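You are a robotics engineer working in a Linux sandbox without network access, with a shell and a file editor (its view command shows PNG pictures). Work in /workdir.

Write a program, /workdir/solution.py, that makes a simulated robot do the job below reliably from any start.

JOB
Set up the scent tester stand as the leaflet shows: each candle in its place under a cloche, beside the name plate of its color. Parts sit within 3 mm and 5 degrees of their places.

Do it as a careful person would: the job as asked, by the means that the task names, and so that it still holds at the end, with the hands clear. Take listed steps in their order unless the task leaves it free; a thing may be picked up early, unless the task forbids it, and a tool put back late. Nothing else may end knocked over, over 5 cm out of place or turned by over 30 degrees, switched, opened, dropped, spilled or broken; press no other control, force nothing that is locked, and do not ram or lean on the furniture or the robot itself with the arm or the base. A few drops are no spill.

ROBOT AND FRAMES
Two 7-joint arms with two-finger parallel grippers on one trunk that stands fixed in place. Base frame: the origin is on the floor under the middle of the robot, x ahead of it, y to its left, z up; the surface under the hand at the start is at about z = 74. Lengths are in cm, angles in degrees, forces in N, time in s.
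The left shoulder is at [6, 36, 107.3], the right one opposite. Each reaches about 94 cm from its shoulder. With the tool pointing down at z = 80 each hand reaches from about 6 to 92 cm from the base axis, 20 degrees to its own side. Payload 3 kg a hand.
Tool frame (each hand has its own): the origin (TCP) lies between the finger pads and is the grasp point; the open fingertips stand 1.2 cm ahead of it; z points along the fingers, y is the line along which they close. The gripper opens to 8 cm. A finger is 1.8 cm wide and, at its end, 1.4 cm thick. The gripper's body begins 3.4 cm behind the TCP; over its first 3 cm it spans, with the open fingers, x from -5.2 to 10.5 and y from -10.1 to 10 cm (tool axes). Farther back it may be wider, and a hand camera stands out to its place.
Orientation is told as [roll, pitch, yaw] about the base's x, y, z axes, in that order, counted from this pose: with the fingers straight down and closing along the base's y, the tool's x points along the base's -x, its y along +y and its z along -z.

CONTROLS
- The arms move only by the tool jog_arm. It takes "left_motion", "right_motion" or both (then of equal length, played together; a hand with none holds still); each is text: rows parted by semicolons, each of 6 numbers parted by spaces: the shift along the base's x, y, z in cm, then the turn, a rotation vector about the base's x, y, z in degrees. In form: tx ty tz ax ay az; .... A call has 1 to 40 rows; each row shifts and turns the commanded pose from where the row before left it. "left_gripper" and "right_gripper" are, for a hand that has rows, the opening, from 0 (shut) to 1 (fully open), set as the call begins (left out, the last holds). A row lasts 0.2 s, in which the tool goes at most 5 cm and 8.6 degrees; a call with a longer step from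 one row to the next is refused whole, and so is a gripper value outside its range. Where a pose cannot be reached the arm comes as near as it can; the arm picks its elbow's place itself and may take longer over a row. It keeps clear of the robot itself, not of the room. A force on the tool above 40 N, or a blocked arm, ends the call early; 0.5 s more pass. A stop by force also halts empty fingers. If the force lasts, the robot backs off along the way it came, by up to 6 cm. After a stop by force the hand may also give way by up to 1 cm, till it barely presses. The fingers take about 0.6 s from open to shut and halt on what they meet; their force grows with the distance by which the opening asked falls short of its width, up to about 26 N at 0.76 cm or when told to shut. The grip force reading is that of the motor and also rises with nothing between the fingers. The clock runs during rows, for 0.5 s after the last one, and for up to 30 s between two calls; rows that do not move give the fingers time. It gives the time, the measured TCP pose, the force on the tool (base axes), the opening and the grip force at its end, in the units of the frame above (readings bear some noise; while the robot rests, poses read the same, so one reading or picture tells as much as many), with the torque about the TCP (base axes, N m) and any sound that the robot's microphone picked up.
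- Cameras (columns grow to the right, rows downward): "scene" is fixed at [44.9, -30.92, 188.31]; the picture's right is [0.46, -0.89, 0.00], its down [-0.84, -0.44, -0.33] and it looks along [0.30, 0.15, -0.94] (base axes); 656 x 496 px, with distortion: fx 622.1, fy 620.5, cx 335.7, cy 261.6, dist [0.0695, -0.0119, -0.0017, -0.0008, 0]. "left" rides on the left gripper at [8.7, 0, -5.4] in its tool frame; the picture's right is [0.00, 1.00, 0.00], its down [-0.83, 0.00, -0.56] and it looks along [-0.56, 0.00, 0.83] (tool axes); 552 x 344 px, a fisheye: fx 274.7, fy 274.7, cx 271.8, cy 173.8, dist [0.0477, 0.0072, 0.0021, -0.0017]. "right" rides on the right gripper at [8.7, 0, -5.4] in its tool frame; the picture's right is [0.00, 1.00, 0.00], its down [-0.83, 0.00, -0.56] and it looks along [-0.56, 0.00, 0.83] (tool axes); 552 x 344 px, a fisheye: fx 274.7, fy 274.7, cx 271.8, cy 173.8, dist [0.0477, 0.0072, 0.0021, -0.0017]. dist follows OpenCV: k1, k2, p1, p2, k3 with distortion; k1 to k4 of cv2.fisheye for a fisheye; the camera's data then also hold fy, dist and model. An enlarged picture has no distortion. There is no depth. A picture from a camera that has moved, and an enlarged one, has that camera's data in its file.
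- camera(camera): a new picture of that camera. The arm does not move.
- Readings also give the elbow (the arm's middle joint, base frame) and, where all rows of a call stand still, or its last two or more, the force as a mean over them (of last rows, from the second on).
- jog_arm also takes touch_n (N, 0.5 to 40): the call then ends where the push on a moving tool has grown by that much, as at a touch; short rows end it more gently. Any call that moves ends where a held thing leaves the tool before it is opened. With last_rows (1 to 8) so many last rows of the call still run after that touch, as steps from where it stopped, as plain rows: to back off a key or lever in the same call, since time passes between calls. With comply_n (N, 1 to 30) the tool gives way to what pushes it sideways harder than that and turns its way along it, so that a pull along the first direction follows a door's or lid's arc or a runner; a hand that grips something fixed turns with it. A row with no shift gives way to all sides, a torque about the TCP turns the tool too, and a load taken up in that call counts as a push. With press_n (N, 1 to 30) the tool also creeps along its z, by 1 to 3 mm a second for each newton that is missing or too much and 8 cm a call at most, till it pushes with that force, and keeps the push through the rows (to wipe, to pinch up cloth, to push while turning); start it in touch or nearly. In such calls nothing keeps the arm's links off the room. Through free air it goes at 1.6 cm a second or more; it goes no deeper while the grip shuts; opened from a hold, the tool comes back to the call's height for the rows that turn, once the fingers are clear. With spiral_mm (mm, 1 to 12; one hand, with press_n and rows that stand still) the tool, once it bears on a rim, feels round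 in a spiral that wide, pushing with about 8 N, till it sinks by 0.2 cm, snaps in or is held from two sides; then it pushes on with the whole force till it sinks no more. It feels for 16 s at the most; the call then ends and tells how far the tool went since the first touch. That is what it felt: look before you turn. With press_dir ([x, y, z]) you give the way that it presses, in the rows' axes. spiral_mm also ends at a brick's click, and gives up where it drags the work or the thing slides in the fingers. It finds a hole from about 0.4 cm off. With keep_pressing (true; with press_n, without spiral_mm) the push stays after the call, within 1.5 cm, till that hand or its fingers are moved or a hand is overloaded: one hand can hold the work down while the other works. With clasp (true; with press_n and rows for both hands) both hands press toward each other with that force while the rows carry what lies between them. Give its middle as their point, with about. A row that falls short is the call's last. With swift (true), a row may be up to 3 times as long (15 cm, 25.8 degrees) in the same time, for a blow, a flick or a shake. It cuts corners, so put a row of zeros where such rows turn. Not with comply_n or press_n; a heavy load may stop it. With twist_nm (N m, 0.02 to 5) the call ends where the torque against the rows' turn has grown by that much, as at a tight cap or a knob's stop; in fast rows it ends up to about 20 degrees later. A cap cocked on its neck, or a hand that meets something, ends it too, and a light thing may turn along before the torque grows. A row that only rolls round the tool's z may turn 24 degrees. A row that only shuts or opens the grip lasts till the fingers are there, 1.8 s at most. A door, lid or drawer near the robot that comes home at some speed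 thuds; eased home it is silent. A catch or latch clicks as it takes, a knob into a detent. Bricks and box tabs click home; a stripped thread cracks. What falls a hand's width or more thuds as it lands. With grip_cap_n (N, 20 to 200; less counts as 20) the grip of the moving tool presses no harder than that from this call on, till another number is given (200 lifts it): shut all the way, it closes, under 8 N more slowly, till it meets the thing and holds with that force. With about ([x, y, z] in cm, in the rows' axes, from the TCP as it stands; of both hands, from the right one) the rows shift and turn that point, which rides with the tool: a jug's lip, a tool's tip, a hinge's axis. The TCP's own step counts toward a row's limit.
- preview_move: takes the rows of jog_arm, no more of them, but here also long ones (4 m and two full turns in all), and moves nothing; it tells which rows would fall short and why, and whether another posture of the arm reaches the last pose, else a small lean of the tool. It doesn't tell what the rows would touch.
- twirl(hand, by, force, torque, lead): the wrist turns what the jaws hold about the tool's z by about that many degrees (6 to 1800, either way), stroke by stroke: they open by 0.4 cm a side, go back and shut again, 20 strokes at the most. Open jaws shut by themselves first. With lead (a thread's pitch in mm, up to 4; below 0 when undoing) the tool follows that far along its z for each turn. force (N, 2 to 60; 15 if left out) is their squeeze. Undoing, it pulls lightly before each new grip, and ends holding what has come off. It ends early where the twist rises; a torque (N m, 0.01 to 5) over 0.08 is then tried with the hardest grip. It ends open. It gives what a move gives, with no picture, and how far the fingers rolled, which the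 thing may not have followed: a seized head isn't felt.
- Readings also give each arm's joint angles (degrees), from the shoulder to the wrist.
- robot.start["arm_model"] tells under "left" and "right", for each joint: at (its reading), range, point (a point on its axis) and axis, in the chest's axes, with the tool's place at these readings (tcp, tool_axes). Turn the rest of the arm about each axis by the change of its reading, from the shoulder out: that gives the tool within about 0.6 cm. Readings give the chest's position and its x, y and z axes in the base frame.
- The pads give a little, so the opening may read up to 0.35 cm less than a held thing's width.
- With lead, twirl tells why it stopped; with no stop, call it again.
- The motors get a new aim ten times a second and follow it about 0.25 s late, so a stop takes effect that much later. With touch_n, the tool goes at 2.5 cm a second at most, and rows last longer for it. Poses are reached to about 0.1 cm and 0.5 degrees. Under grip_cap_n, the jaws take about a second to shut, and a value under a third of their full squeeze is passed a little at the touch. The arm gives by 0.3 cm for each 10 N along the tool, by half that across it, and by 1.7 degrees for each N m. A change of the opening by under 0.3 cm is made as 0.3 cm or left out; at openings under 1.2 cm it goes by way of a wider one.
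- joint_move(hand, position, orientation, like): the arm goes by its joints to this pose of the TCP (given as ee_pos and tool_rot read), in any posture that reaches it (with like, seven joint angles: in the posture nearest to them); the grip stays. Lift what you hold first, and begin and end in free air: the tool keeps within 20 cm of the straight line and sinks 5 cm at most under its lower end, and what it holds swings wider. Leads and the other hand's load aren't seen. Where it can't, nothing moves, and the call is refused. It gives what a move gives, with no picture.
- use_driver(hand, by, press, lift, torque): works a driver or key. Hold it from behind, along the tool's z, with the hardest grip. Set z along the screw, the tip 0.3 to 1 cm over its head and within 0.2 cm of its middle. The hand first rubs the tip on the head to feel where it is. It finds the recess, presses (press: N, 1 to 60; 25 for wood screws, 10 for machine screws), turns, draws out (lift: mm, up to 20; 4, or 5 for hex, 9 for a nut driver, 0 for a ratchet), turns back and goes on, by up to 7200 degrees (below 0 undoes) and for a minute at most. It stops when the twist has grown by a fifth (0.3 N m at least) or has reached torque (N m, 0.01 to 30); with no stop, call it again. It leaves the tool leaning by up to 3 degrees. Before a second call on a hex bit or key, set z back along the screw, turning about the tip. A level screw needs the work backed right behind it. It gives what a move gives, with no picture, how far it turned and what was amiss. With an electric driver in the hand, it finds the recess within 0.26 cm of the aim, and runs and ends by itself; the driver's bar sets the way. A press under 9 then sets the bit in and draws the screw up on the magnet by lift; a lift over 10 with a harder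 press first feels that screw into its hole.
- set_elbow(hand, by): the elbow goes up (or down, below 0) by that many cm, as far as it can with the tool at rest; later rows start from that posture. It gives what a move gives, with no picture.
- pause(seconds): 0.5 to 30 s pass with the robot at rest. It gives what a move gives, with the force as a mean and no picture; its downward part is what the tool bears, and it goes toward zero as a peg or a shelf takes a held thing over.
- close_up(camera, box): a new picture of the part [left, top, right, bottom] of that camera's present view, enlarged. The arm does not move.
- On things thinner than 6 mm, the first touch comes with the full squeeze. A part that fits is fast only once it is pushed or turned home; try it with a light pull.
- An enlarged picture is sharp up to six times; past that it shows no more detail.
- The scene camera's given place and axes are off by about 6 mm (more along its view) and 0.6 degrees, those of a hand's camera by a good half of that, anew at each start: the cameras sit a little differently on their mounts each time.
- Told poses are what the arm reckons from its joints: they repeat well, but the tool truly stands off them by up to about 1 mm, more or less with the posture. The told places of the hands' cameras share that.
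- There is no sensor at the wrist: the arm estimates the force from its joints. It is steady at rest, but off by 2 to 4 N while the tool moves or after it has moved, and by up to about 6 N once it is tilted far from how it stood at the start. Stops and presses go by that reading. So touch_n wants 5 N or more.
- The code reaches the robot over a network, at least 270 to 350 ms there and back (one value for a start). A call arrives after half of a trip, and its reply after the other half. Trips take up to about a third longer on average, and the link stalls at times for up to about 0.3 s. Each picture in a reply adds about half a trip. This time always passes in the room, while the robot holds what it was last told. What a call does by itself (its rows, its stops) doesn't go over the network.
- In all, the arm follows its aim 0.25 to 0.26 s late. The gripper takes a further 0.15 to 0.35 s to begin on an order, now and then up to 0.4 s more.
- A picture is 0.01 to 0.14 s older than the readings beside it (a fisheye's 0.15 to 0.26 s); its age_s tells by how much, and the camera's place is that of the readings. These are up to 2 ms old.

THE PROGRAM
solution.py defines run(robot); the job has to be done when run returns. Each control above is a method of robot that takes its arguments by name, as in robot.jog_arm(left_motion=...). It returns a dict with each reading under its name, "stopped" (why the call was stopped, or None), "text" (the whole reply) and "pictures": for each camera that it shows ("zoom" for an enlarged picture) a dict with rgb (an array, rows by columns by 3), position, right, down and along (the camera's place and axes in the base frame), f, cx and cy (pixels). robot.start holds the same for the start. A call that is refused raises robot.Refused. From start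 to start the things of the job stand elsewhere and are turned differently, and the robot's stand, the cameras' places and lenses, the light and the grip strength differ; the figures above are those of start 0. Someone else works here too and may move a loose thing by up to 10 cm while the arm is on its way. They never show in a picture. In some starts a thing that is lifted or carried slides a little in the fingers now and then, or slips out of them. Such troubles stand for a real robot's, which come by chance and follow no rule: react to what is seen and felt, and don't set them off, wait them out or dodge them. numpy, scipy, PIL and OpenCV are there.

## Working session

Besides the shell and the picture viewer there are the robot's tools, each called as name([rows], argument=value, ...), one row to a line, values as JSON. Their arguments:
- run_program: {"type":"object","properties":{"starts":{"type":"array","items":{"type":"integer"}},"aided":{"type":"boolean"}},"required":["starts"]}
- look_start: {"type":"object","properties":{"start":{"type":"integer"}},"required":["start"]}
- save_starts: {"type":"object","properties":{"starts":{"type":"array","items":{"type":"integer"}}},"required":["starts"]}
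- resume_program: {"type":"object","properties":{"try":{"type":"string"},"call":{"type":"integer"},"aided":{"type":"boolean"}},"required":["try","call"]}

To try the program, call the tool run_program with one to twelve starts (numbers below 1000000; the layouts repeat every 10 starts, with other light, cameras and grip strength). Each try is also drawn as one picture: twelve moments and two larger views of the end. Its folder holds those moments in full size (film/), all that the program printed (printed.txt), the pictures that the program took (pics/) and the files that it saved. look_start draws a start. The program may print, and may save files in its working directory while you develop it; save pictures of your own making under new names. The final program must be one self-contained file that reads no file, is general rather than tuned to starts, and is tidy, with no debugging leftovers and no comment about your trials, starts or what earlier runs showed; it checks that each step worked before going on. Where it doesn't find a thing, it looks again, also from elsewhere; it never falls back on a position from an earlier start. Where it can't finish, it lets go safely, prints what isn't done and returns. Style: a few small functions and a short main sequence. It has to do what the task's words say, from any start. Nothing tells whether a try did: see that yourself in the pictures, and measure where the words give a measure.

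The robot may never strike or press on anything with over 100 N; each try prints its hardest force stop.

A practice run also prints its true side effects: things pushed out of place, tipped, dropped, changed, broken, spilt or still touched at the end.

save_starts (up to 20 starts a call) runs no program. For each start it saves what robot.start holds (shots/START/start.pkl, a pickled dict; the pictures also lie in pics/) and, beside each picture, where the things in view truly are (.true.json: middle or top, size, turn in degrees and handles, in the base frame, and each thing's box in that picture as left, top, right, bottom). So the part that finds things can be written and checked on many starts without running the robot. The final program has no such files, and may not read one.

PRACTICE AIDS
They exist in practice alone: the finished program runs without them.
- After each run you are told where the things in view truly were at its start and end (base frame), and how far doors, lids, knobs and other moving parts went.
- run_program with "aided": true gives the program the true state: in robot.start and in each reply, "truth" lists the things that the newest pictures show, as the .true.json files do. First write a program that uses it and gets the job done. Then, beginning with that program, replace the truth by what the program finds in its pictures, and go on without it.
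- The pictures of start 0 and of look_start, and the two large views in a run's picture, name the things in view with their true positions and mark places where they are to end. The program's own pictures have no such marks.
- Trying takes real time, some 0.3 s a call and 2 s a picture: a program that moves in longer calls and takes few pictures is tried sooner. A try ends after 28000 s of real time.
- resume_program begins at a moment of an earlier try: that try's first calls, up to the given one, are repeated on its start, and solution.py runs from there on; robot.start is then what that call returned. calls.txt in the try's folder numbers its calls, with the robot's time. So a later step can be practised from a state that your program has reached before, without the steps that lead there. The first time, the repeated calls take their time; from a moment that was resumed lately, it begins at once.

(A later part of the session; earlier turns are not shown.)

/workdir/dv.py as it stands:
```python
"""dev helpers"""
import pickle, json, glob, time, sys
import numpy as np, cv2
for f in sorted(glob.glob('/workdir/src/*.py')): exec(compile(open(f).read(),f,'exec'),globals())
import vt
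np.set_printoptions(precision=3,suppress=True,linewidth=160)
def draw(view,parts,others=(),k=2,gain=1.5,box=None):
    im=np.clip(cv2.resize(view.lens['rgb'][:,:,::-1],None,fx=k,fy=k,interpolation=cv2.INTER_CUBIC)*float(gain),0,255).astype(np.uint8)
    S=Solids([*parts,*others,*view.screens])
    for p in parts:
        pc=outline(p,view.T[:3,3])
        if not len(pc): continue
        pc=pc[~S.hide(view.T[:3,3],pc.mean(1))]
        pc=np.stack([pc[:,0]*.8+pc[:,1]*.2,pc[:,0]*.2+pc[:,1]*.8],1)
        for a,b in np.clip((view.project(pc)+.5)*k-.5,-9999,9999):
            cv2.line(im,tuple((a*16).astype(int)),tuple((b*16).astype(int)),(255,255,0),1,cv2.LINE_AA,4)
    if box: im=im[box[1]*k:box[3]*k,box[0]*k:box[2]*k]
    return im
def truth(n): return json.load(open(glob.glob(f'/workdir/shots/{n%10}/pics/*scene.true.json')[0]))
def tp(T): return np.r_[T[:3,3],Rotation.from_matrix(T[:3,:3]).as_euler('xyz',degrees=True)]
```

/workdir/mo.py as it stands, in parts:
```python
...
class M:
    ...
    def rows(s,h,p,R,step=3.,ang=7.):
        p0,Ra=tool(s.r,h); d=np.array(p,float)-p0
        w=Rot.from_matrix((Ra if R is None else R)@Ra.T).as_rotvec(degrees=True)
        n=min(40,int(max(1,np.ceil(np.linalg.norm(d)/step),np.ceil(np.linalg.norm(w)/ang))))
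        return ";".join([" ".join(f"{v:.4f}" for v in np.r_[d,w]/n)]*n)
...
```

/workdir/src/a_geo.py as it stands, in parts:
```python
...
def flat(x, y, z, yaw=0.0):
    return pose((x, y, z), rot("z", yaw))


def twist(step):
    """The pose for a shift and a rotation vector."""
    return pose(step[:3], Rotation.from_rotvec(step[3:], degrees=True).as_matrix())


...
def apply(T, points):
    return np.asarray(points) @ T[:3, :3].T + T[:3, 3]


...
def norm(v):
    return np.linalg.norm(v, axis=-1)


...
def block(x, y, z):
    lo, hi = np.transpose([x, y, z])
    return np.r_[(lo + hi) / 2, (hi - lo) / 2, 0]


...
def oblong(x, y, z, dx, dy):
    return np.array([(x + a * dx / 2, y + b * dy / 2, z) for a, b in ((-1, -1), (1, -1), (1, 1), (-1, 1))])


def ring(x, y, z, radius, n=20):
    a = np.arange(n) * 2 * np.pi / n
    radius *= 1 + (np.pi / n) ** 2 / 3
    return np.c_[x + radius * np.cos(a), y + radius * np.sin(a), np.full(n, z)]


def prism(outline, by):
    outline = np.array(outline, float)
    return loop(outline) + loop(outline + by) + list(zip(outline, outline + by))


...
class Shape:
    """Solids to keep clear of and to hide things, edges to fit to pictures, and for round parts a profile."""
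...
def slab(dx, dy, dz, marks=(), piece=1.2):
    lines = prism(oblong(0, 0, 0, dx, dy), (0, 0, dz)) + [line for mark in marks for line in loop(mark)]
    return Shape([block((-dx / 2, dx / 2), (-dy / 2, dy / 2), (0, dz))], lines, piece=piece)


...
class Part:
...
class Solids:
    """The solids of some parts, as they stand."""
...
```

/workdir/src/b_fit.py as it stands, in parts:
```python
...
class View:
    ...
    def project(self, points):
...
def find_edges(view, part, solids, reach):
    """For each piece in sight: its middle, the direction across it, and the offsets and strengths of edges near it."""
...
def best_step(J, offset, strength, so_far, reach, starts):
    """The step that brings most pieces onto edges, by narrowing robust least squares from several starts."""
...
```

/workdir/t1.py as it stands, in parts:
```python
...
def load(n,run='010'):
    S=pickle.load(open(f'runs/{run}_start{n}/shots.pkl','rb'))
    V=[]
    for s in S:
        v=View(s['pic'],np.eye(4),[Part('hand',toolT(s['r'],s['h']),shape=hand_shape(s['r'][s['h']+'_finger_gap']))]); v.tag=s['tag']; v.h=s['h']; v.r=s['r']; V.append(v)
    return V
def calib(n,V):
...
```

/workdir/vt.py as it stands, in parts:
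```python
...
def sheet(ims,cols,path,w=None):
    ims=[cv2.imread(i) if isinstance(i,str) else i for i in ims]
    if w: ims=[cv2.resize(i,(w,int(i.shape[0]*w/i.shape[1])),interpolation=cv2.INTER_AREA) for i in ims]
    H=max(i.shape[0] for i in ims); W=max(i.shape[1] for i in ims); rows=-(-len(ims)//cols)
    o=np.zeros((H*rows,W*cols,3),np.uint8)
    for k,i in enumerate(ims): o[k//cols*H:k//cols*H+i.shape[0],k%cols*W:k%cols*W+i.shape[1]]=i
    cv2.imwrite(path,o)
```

View /workdir/tmp/a.png

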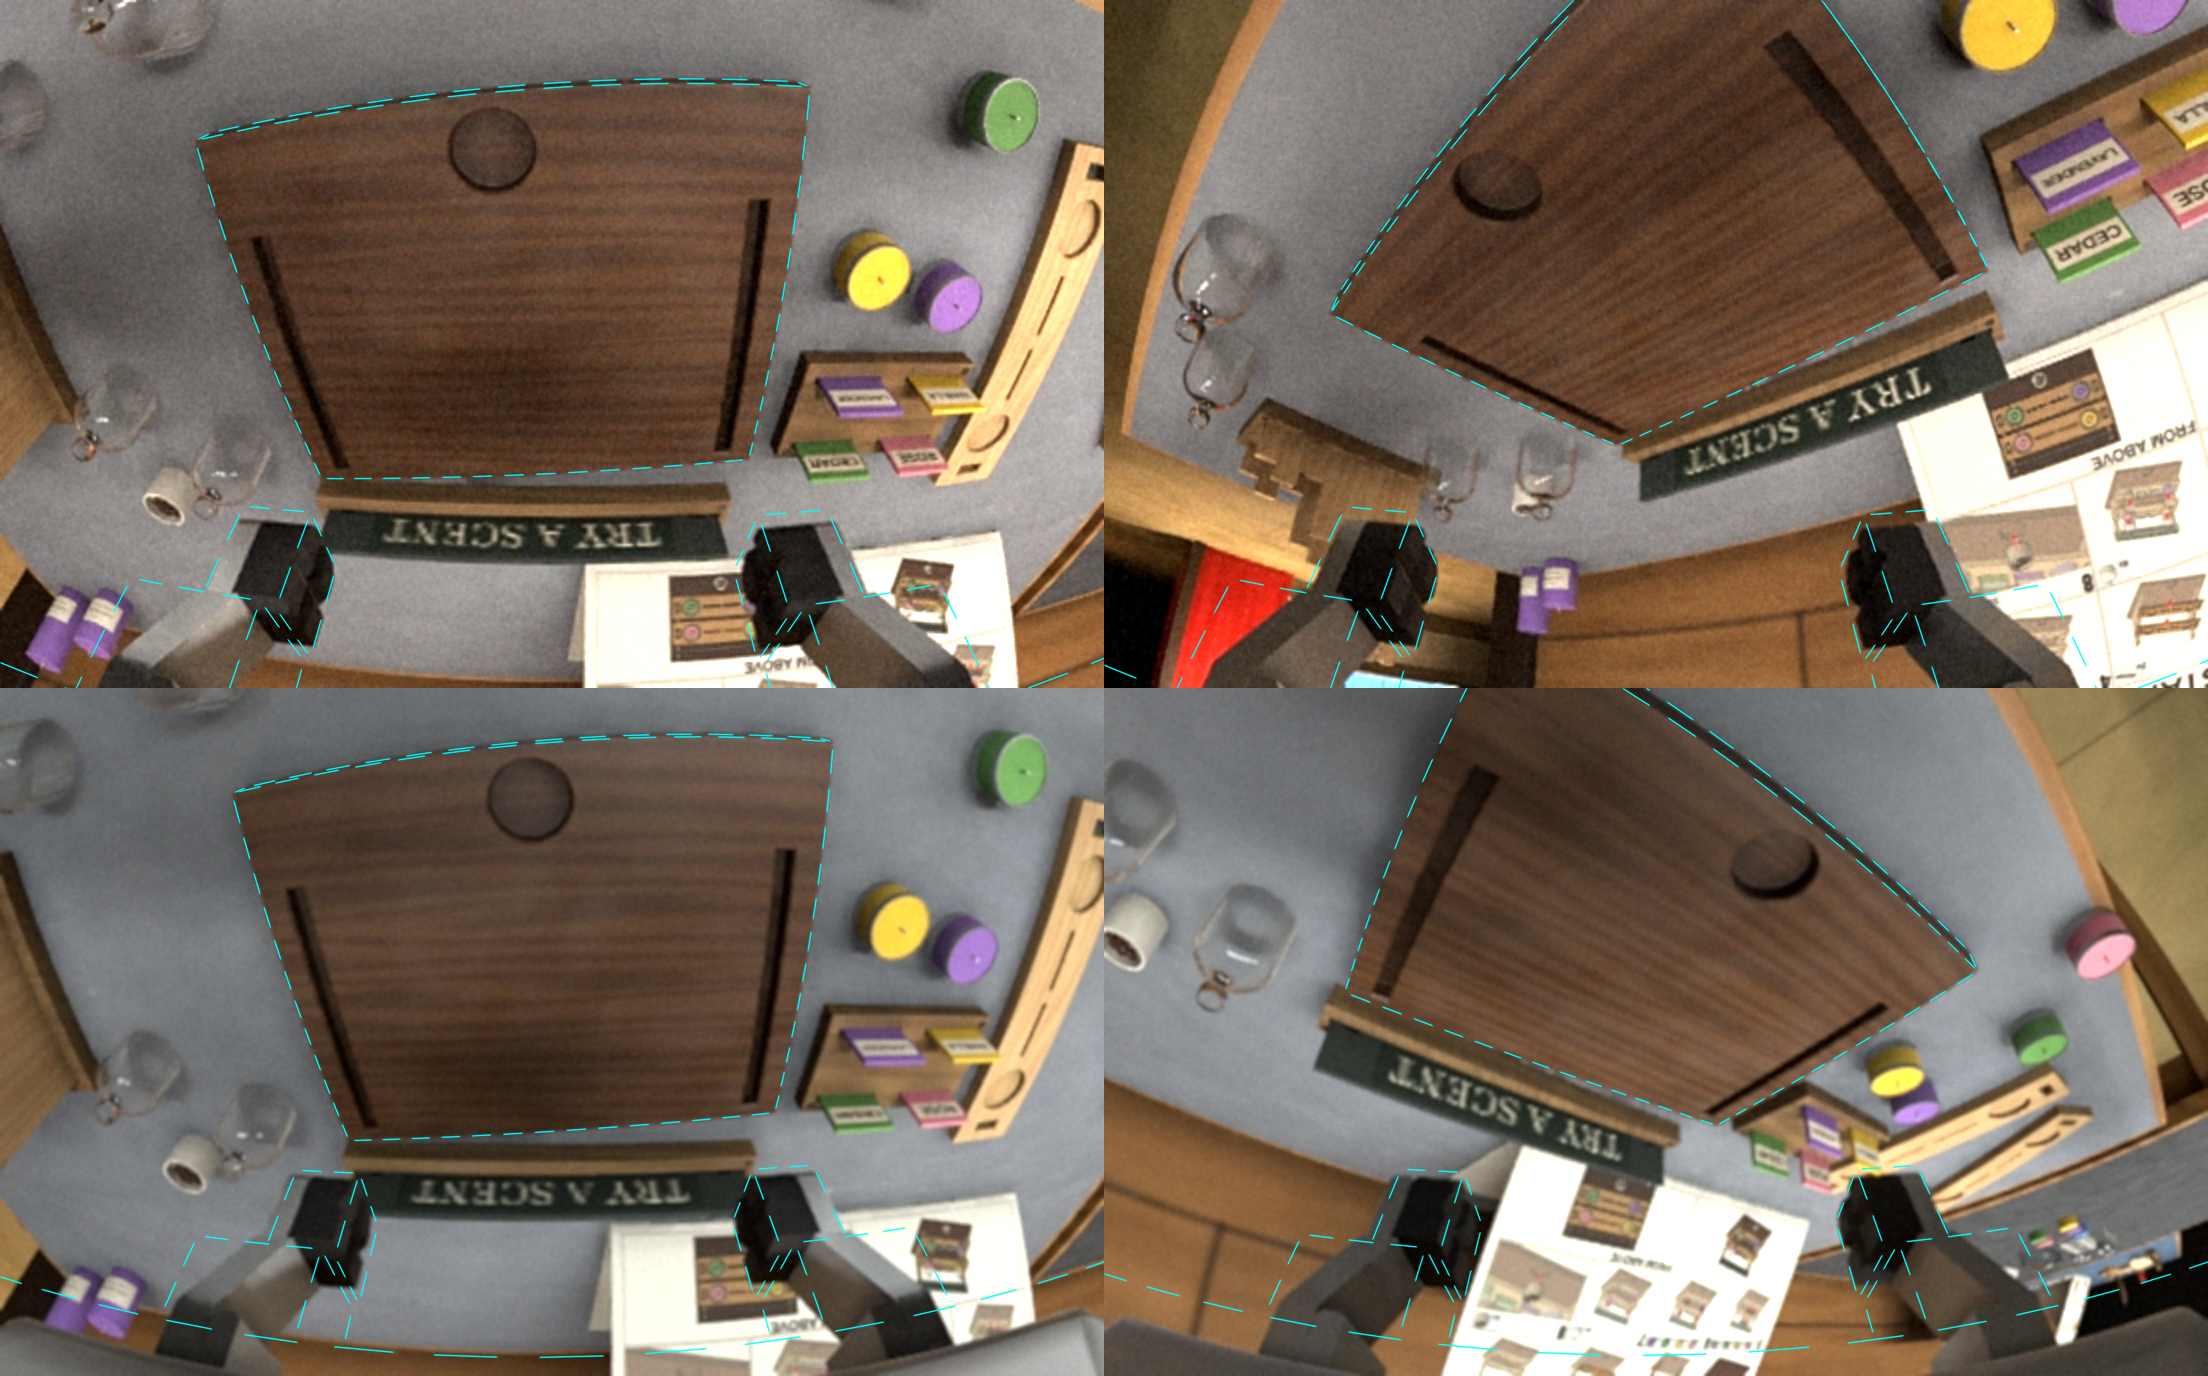

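```bash
cd /workdir; cat >> dv.py <<'EOF'
def ortho(v,T,O,U,V,ur,vr,s=60,gain=1.5,step=1):
    u=np.arange(ur[0],ur[1],1/s); w=np.arange(vr[1],vr[0],-1/s)
    P=apply(T,np.array(O,float)+u[None,:,None]*np.array(U,float)+w[:,None,None]*np.array(V,float))
    m=v.project(P).astype(np.float32)
    im=cv2.remap(v.lens['rgb'][:,:,::-1].copy(),m[...,0],m[...,1],cv2.INTER_CUBIC)
    im=np.clip(im*float(gain),0,255).astype(np.uint8)
    for a in np.arange(np.ceil(ur[0]),ur[1],step):
        x=int(round((a-ur[0])*s)); cv2.putText(im,f'{a:g}',(x-5,12),0,0.4,(0,255,255),1)
        for b in np.arange(np.ceil(vr[0]),vr[1],step):
            y=int(round((vr[1]-b)*s)); cv2.drawMarker(im,(x,y),(255,255,0),cv2.MARKER_CROSS,4,1)
    for b in np.arange(np.ceil(vr[0]),vr[1],step): cv2.putText(im,f'{b:g}',(0,int((vr[1]-b)*s)+4),0,0.4,(0,255,255),1)
    return im
def tpart(n,name,kind,k=0):
    t=[t for t in truth(n)['things'] if name in t['name']][k]
    return Part(kind,flat(*t['centre'][:2],t['foot_top_z'][0]-.08,t['yaw']))
EOF
cat > t2.py <<'EOF'
from t1 import *
ims=[];sd=[]
for n in (12,14,18):
    V=load(n); base=calib(n,V)
    v=[v for v in V if v.tag=='tier'][0]
    p=tpart(n,'tier','tier'); print(fit([([p],np.array([.3,.3,.2,.2,.2,1]))],[p],[v],reach=.8),tp(p.T))
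    ims.append(ortho(v,p.T,(0,0,1.2),(1,0,0),(0,1,0),(-14.5,14.5),(-3.5,3.5),60,1.2))
    v=[v for v in V if v.tag=='sidez'][0]
    p=tpart(n,'side','side'); q=tpart(n,'side','side',1); print(fit([([k],np.array([.3,.3,.2,.2,2,.5])) for k in(p,q)],[p,q],[v for v in V if v.tag[:4]=='side'],reach=.8),tp(p.T),tp(q.T))
    sd.append(ortho(v,p.T,(-.45,0,0),(0,1,0),(0,0,1),(-9,9),(-1,19),45,1.8))
    if n==12: sd.append(draw(v,[p,q]))
vt.sheet(ims,1,'tmp/a.png'); vt.sheet(sd,2,'tmp/b.png',900)
EOF
python t2.py
```

```text
12 [75.5, -9.4, 74.8] -85.0 [ 75.504  -9.379  73.917  -0.187  -0.012 -85.419] 0.5264646555785095 0.13839006423950195
   left [ 0.237 -0.218  0.752 -0.03   0.078 -0.291]
   right [-0.409  0.064 -0.818 -0.176  0.3    0.194]
{<dv.Part object at 0x7f83b0c62d60>: np.float64(0.8033275736291007)} [76.615 25.288 74.033 -0.032 -0.103  2.763]
{<dv.Part object at 0x7f83b0c62f90>: np.float64(0.4038992513076798), <dv.Part object at 0x7f83b0c62f20>: np.float64(0.43647605417739865)} [ 75.204 -44.468  74.801  -0.291   0.234 -89.328] [ 75.116 -50.739  74.014  -0.352   0.4   -90.112]
14 [74.7, -14.0, 74.8] -90.0 [ 74.591 -14.042  73.882  -0.17   -0.027 -90.003] 0.5930485298771312 0.11542654037475586
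   left [-0.377 -0.215  0.072 -0.287 -0.212  0.103]
   right [-0.034  0.172 -0.155 -0.006  0.094  0.211]
{<dv.Part object at 0x7f83b0c62660>: np.float64(0.7372556182583697)} [76.213 22.307 73.981 -0.098 -0.066  3.81 ]
{<dv.Part object at 0x7f83b0c62510>: np.float64(0.5161304369871225), <dv.Part object at 0x7f83b0c62f90>: np.float64(0.5511899915640638)} [ 75.281 -49.349  74.006  -0.014  -0.012 -89.911] [ 75.275 -55.692  74.058  -0.184   0.401 -90.17 ]
18 [70.2, -17.6, 74.8] 174.0 [ 70.293 -17.614  73.872  -0.031  -0.079 173.76 ] 0.6160072076246319 0.1101982593536377
   left [ 0.047 -0.031 -0.202 -0.111  0.209  0.237]
   right [-0.141  0.21   0.186  0.019 -0.055 -0.274]
{<dv.Part object at 0x7f83b0c63150>: np.float64(0.7798534737624873)} [74.658 16.308 73.878 -0.016 -0.15   0.739]
{<dv.Part object at 0x7f83b0c62ba0>: np.float64(0.5391417874556649), <dv.Part object at 0x7f83b0c62510>: np.float64(0.5607056122419154)} [ 75.427 -54.369  74.078   0.201  -0.091 -90.09 ] [ 75.384 -60.735  74.076  -0.049   0.155 -90.337]
```

View /workdir/tmp/a.png

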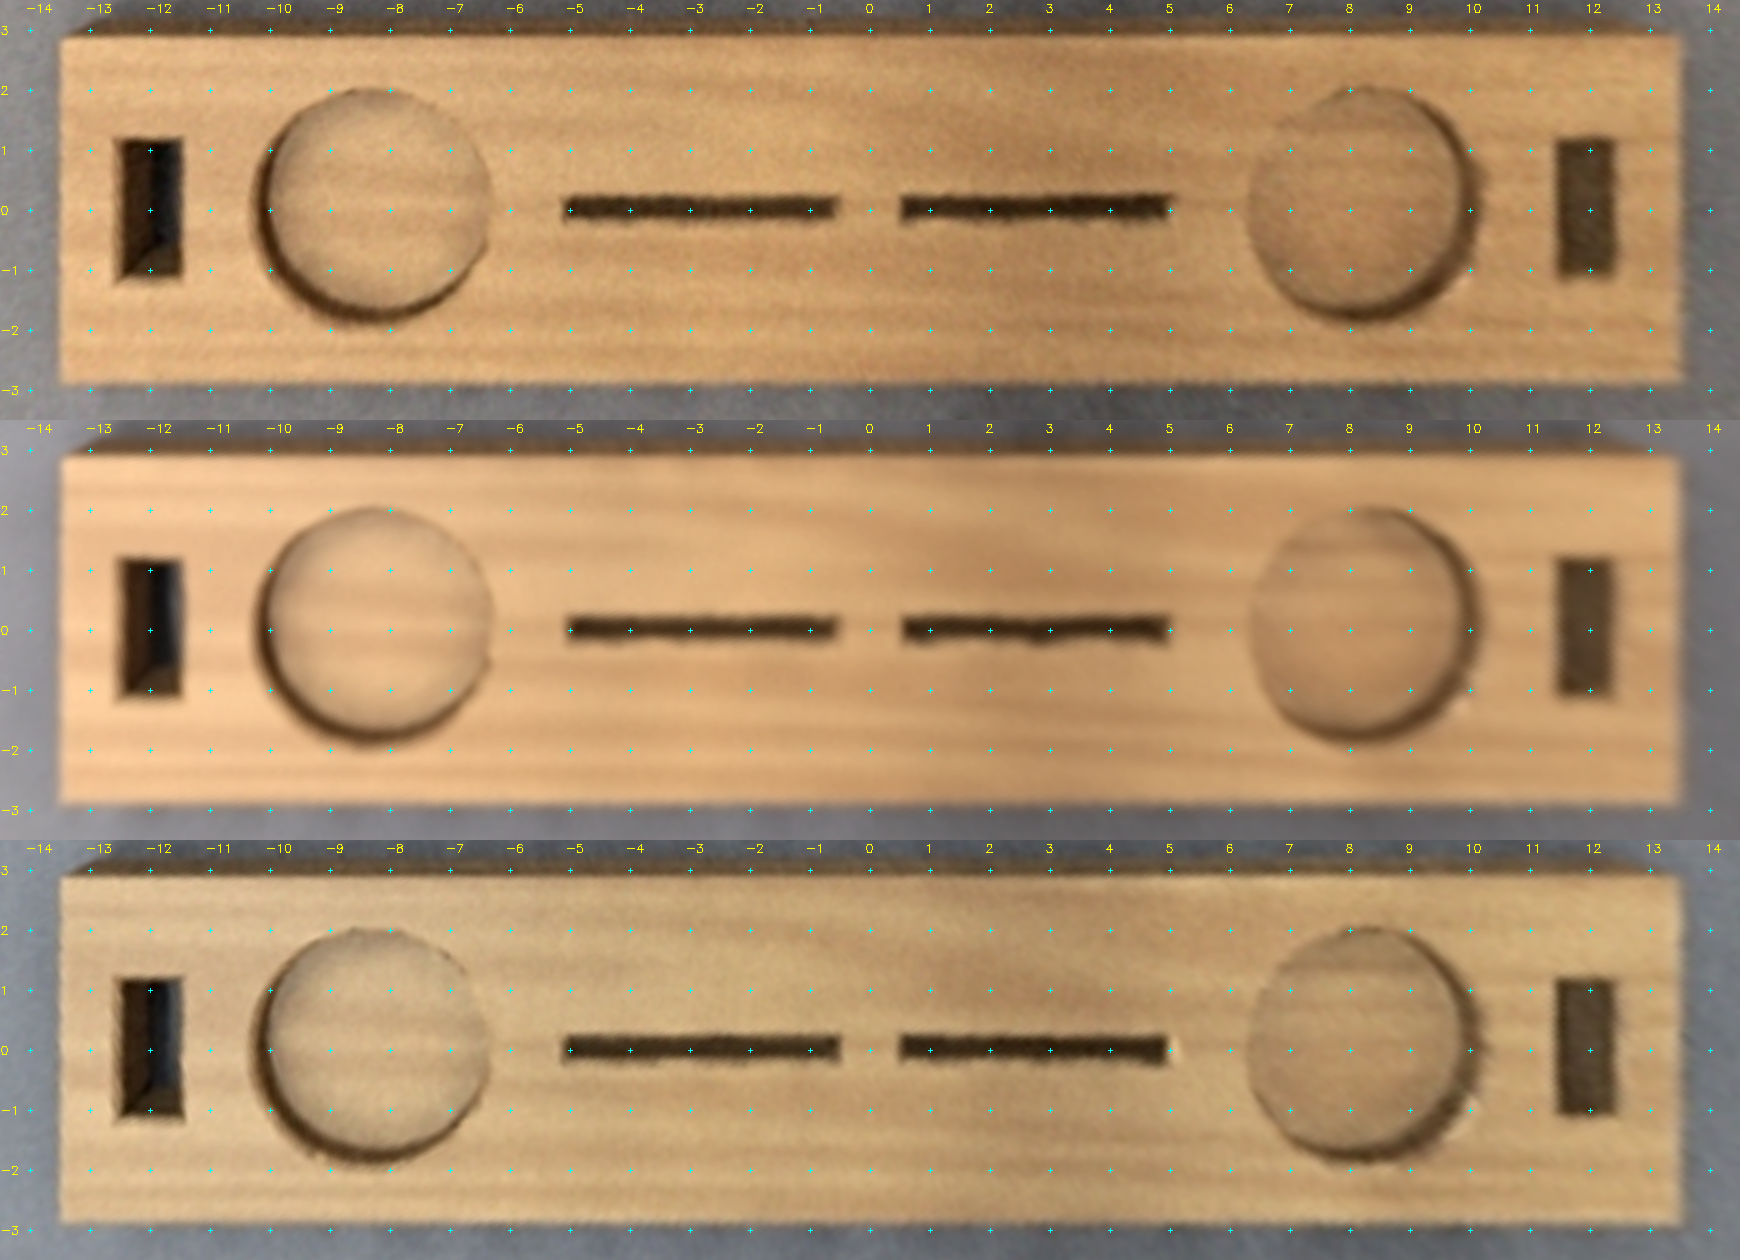

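View /workdir/tmp/b.png

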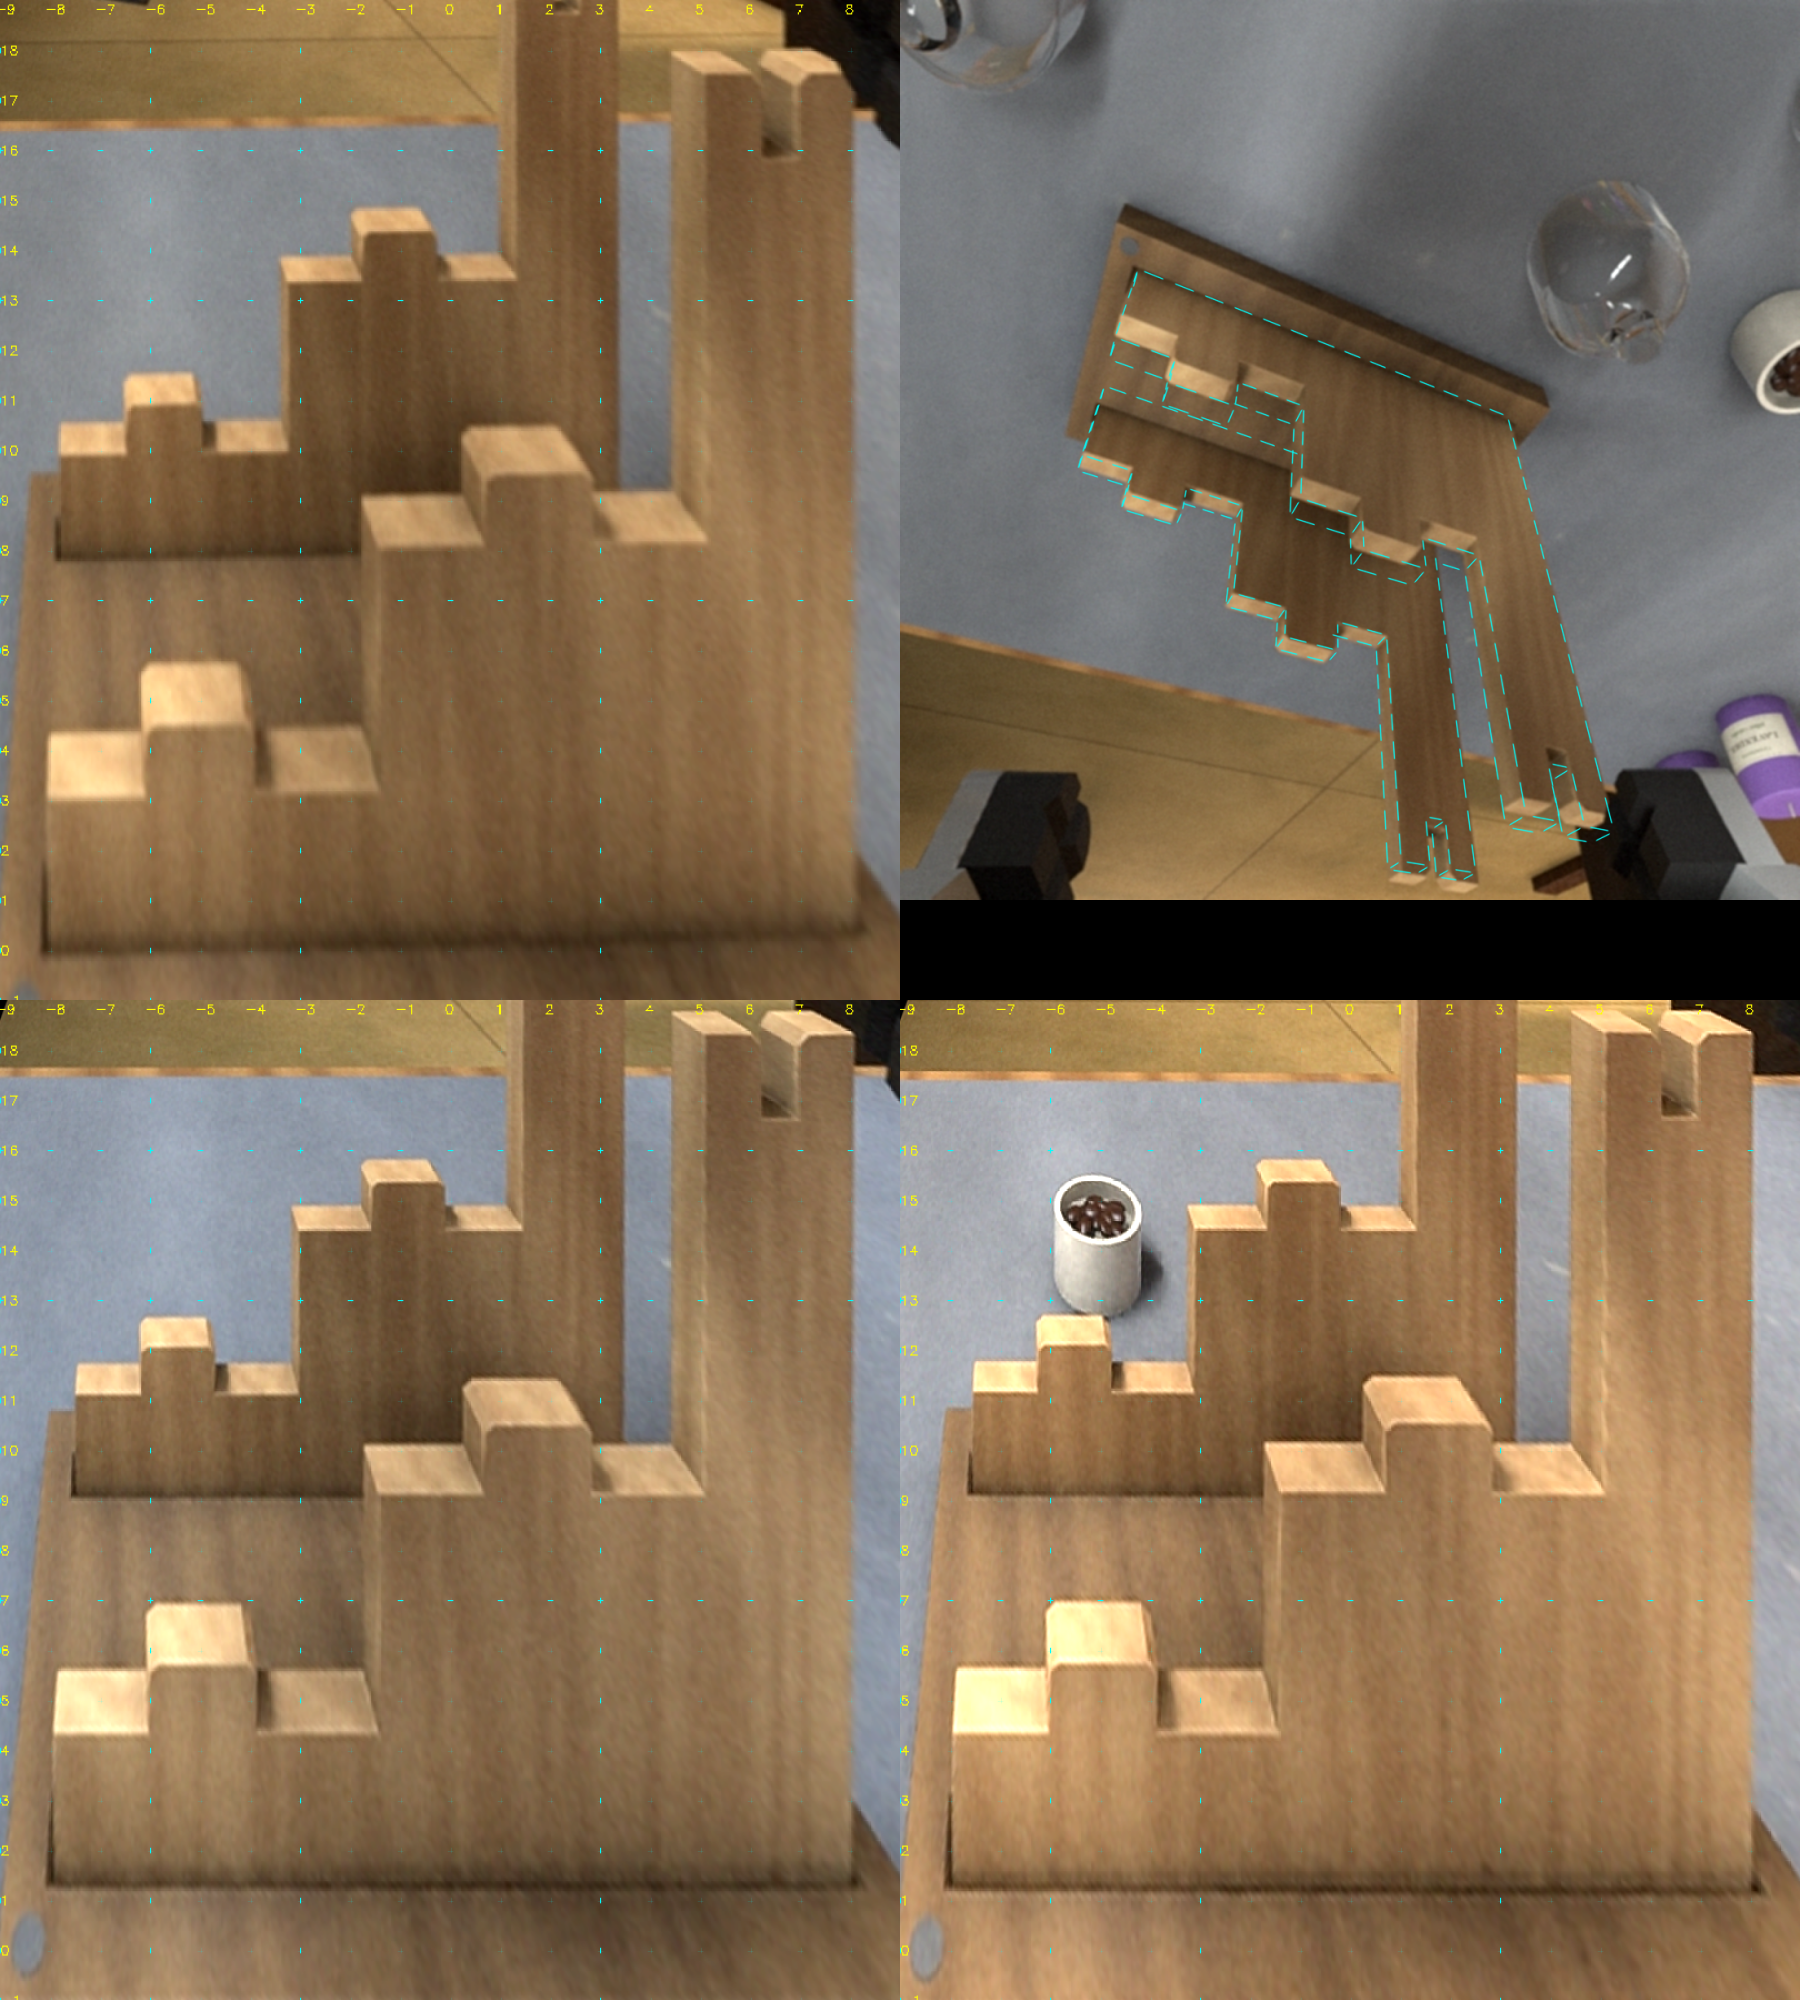

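```bash
cd /workdir; cat >> dv.py <<'EOF'
def dimfit(make,p0,sig,cases,reach=.4,iters=4,slop=(.06,.06,.06,.05,.05,.05)):
    """cases: list of (parts[(part,spread)], views, others). shape params fitted jointly; returns params"""
    p=np.array(p0,float)
    for it in range(iters):
        sh=make(p); d=[]
        for k in range(len(p)):
            q=p.copy(); q[k]+=1e-4; s2=make(q)
            d.append((np.r_[s2.pieces.mean(1),s2.skin[0]]-np.r_[sh.pieces.mean(1),sh.skin[0]])/1e-4)
        d=np.array(d); mids=np.r_[sh.pieces.mean(1),sh.skin[0]]
        cols=len(p)+sum(6*len(c[0])+6*len(c[1]) for c in cases); rows=[]; at=len(p); upd=[]
        for parts,views,others in cases:
            for part,_ in parts: part.shape=sh
            pa={part:at+6*i for i,(part,_) in enumerate(parts)}; at+=6*len(parts)
            upd+=[(part,pa[part],np.array(s)) for part,s in parts]
            for v in views:
                S=Solids([*[a for a,_ in parts],*others,*v.screens])
                for part,spread in parts:
                    m,a,o,s=find_edges(v,part,S,reach)
                    if not len(m): continue
                    J=np.zeros((len(m),cols)); T=part.T
                    idx=norm(apply(inv(T),m)[:,None]-mids).argmin(1)
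                    J[:,:len(p)]=(d[:,idx]*(a@T[:3,:3])).sum(-1).T*sig
                    for TT,k,sp in((T,pa[part],np.array(spread)),(v.T,at,-np.array(slop))):
                        J[:,k:k+6]=np.c_[a@TT[:3,:3],np.radians(np.cross(m-TT[:3,3],a))@TT[:3,:3]]*sp
                    rows.append((J,o,s))
                upd.append((v,at,np.array(slop))); at+=6
        step,sup=best_step(*map(np.concatenate,zip(*rows)),np.zeros(cols),reach,1)
        p+=step[:len(p)]*sig
        for t,k,sp in upd:
            if it==iters-1 or isinstance(t,Part): t.T=t.T@twist(step[k:k+6]*sp)
        print(p,round(sup.mean(),2))
    return p
EOF
cat > t2.py <<'EOF'
from t1 import *
def side(p):
    z1,z2,t1,t2,a0,a1,b0,b1,r,q,n0,n1,nz=p
    o=[(-8,0),(-8,z1),(a0,z1),(a0,t1),(a1,t1),(a1,z1),(r,z1),(r,z2),(b0,z2),(b0,t2),(b1,t2),(b1,z2),(q,z2),(q,18),(n0,18),(n0,nz),(n1,nz),(n1,18),(8,18),(8,0)]
    return Shape([block((-.45,.45),y,(0,z)) for y,z in(((-8,8),z1),((a0,a1),t1),((r,8),z2),((b0,b1),t2),((q,8),nz),((q,n0),18),((n1,8),18))],prism([(-.45,y,z) for y,z in o],(.9,0,0)),piece=1.03)
def tier(p):
    mx,mw,ml,sx,sl,sw,cx,cr=p
    return slab(27,5.8,1.2,[m for s in(-1,1) for m in(oblong(mx*s,0,1.2,mw,ml),oblong(sx*s,0,1.2,sl,sw),ring(cx*s,0,1.2,cr,16))],1.03)
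def bas(p):
    gx,gy,gw,gl,wy,wr=p
    return slab(28,22.4,1.6,[oblong(x,gy,1.6,gw,gl) for x in(-gx,gx)]+[ring(0,wy,1.6,wr)],2.03)
def box(p): return slab(*p,piece=1.53)
cs=[];ct=[];cb=[];ch=[];cr=[];cp=[]
for n in (12,14,18):
    V=load(n); base=calib(n,V)
    y0=tpart(n,'header','header').T[1,3]
    p=tpart(n,'side','side'); q=tpart(n,'side','side',1)
    rack=Part('rack',flat(75.4,y0-38.5,73.92,-90),shape=slab(10,17.8,1.3))
    cs.append(([(k,(.2,.2,.05,.1,1,.5)) for k in(p,q)],[v for v in V if v.h=='right'],[rack]))
    cr.append(([(rack,(.3,.3,.05,.05,.05,.3))],[v for v in V if v.h=='right'],[p,q]))
    ct.append(([(tpart(n,'tier','tier',k),(.2,.2,.05,.1,.1,.5)) for k in(0,1)],[v for v in V if v.h=='left'],[]))
    cb.append(([(base,(.2,.2,.05,.1,.1,.5))],V,[]))
    cp.append(([(Part('h',flat(81.9,y0+22.8,73.92,-90),shape=slab(14,8,1.3)),(.3,.3,.05,.05,.05,.3))],V,[tpart(n,c+' name','plate') for c in('purple','green','yellow')]))
    ch.append(([(Part('h',flat(90.9,y0,73.92,-90),shape=slab(29,3,1.8)),(.3,.3,.05,.05,.05,.3))],V,[tpart(n,'header','header')]))
dimfit(side,[4.0,8.7,5.3,10.1,-6.05,-3.85,.65,2.85,-1.45,5.1,6.2,6.95,16.25],.2,cs)
print([tp(a.T) for c in cs for a,_ in c[0]])
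dimfit(tier,[12,1.1,2.35,2.8,4.6,.45,8.3,2],.2,ct)
dimfit(bas,[12,2.1,1.1,16.2,-8.6,1.9],.2,cb)
for c,p in((cr,(10,17.8,1.3)),(cp,(14,8,1.3)),(ch,(29,3,1.8))):
    dimfit(box,p,.5,c,reach=1); print([tp(a.T) for c in c for a,_ in c[0]])
vt.sheet([draw(v,[a for c in(cs,cr,cp,ch,cb) for a,_ in c[-1][0]],k=1 if v.tag[-1]=='z' else 2) for v in V if v.tag in('sidez','platesz','plates','side')]+[draw([v for v in V if v.tag=='c'][k],[a for c in(cs,cr,cp,ch,cb) for a,_ in c[-1][0]]) for k in(1,)],2,'tmp/a.png',900)
EOF
python t2.py
```

```text
12 [75.5, -9.4, 74.8] -85.0 [ 75.504  -9.379  73.917  -0.187  -0.012 -85.419] 0.5264646555785095 0.15487456321716309
   left [ 0.237 -0.218  0.752 -0.03   0.078 -0.291]
   right [-0.409  0.064 -0.818 -0.176  0.3    0.194]
14 [74.7, -14.0, 74.8] -90.0 [ 74.591 -14.042  73.882  -0.17   -0.027 -90.003] 0.5930485298771312 0.1417865753173828
   left [-0.377 -0.215  0.072 -0.287 -0.212  0.103]
   right [-0.034  0.172 -0.155 -0.006  0.094  0.211]
18 [70.2, -17.6, 74.8] 174.0 [ 70.293 -17.614  73.872  -0.031  -0.079 173.76 ] 0.6160072076246319 0.13210272789001465
   left [ 0.047 -0.031 -0.202 -0.111  0.209  0.237]
   right [-0.141  0.21   0.186  0.019 -0.055 -0.274]
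[ 3.964  8.773  5.362 10.184 -6.063 -3.972  0.693  2.754 -1.441  5.111  6.139  7.015 16.263] 0.58
[ 3.966  8.773  5.367 10.187 -6.059 -3.982  0.702  2.751 -1.436  5.116  6.155  7.019 16.275] 0.58
[ 3.973  8.776  5.374 10.187 -6.058 -3.985  0.702  2.755 -1.436  5.117  6.156  7.025 16.265] 0.58
[ 3.974  8.777  5.375 10.189 -6.059 -3.987  0.702  2.756 -1.436  5.118  6.157  7.025 16.275] 0.58
[array([ 75.259, -44.341,  74.388,   0.1  ,   0.092, -89.887]), array([ 75.265, -50.742,  74.381,   0.022,   0.092, -90.171]), array([ 75.301, -49.352,  74.309,   0.11 ,  -0.037, -89.918]), array([ 75.329, -55.774,  74.315,   0.149,  -0.111, -90.092]), array([ 75.429, -54.397,  74.39 ,   0.145,  -0.045, -90.094]), array([ 75.425, -60.842,  74.364,   0.067,  -0.18 , -90.327])]
[11.975  0.932  2.275  2.787  4.459  0.499  8.284  2.01 ] 0.62
[11.974  0.927  2.275  2.788  4.456  0.502  8.284  2.01 ] 0.62
[11.974  0.926  2.274  2.787  4.455  0.502  8.284  2.009] 0.62
[11.974  0.926  2.274  2.787  4.456  0.503  8.284  2.009] 0.62
[12.02   2.191  0.964 16.081 -8.605  1.898] 0.62
[12.021  2.194  0.964 16.076 -8.606  1.899] 0.62
[12.021  2.194  0.963 16.076 -8.606  1.899] 0.62
[12.021  2.194  0.963 16.076 -8.606  1.899] 0.62
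[10.006 18.007  1.403] 0.76
[10.004 18.008  1.406] 0.77
[10.004 18.005  1.406] 0.77
[10.004 18.003  1.406] 0.77
[array([ 75.362, -47.61 ,  73.963,   0.104,  -0.045, -90.081]), array([ 75.353, -52.613,  73.909,   0.123,   0.031, -89.906]), array([ 75.4  , -57.649,  73.981,  -0.035,   0.022, -90.065])]
[13.579  7.681  1.16 ] 0.5
[13.279  7.658  1.169] 0.54
[12.931  7.654  1.165] 0.57
[12.798  7.609  1.163] 0.67
[array([ 81.917,  13.821,  74.112,   0.016,   0.061, -89.898]), array([ 81.853,   8.857,  74.013,   0.06 ,   0.204, -89.835]), array([ 82.013,   3.772,  74.075,   0.082,  -0.035, -90.164])]
[28.377  3.155  1.567] 0.69
[28.375  3.155  1.565] 0.71
[28.374  3.156  1.565] 0.71
[28.374  3.154  1.566] 0.71
[array([ 90.97 ,  -9.062,  74.004,   0.178,   0.037, -90.072]), array([ 90.905, -14.054,  73.925,   0.119,   0.074, -90.02 ]), array([ 90.998, -19.106,  73.972,  -0.04 ,   0.142, -90.103])]
```

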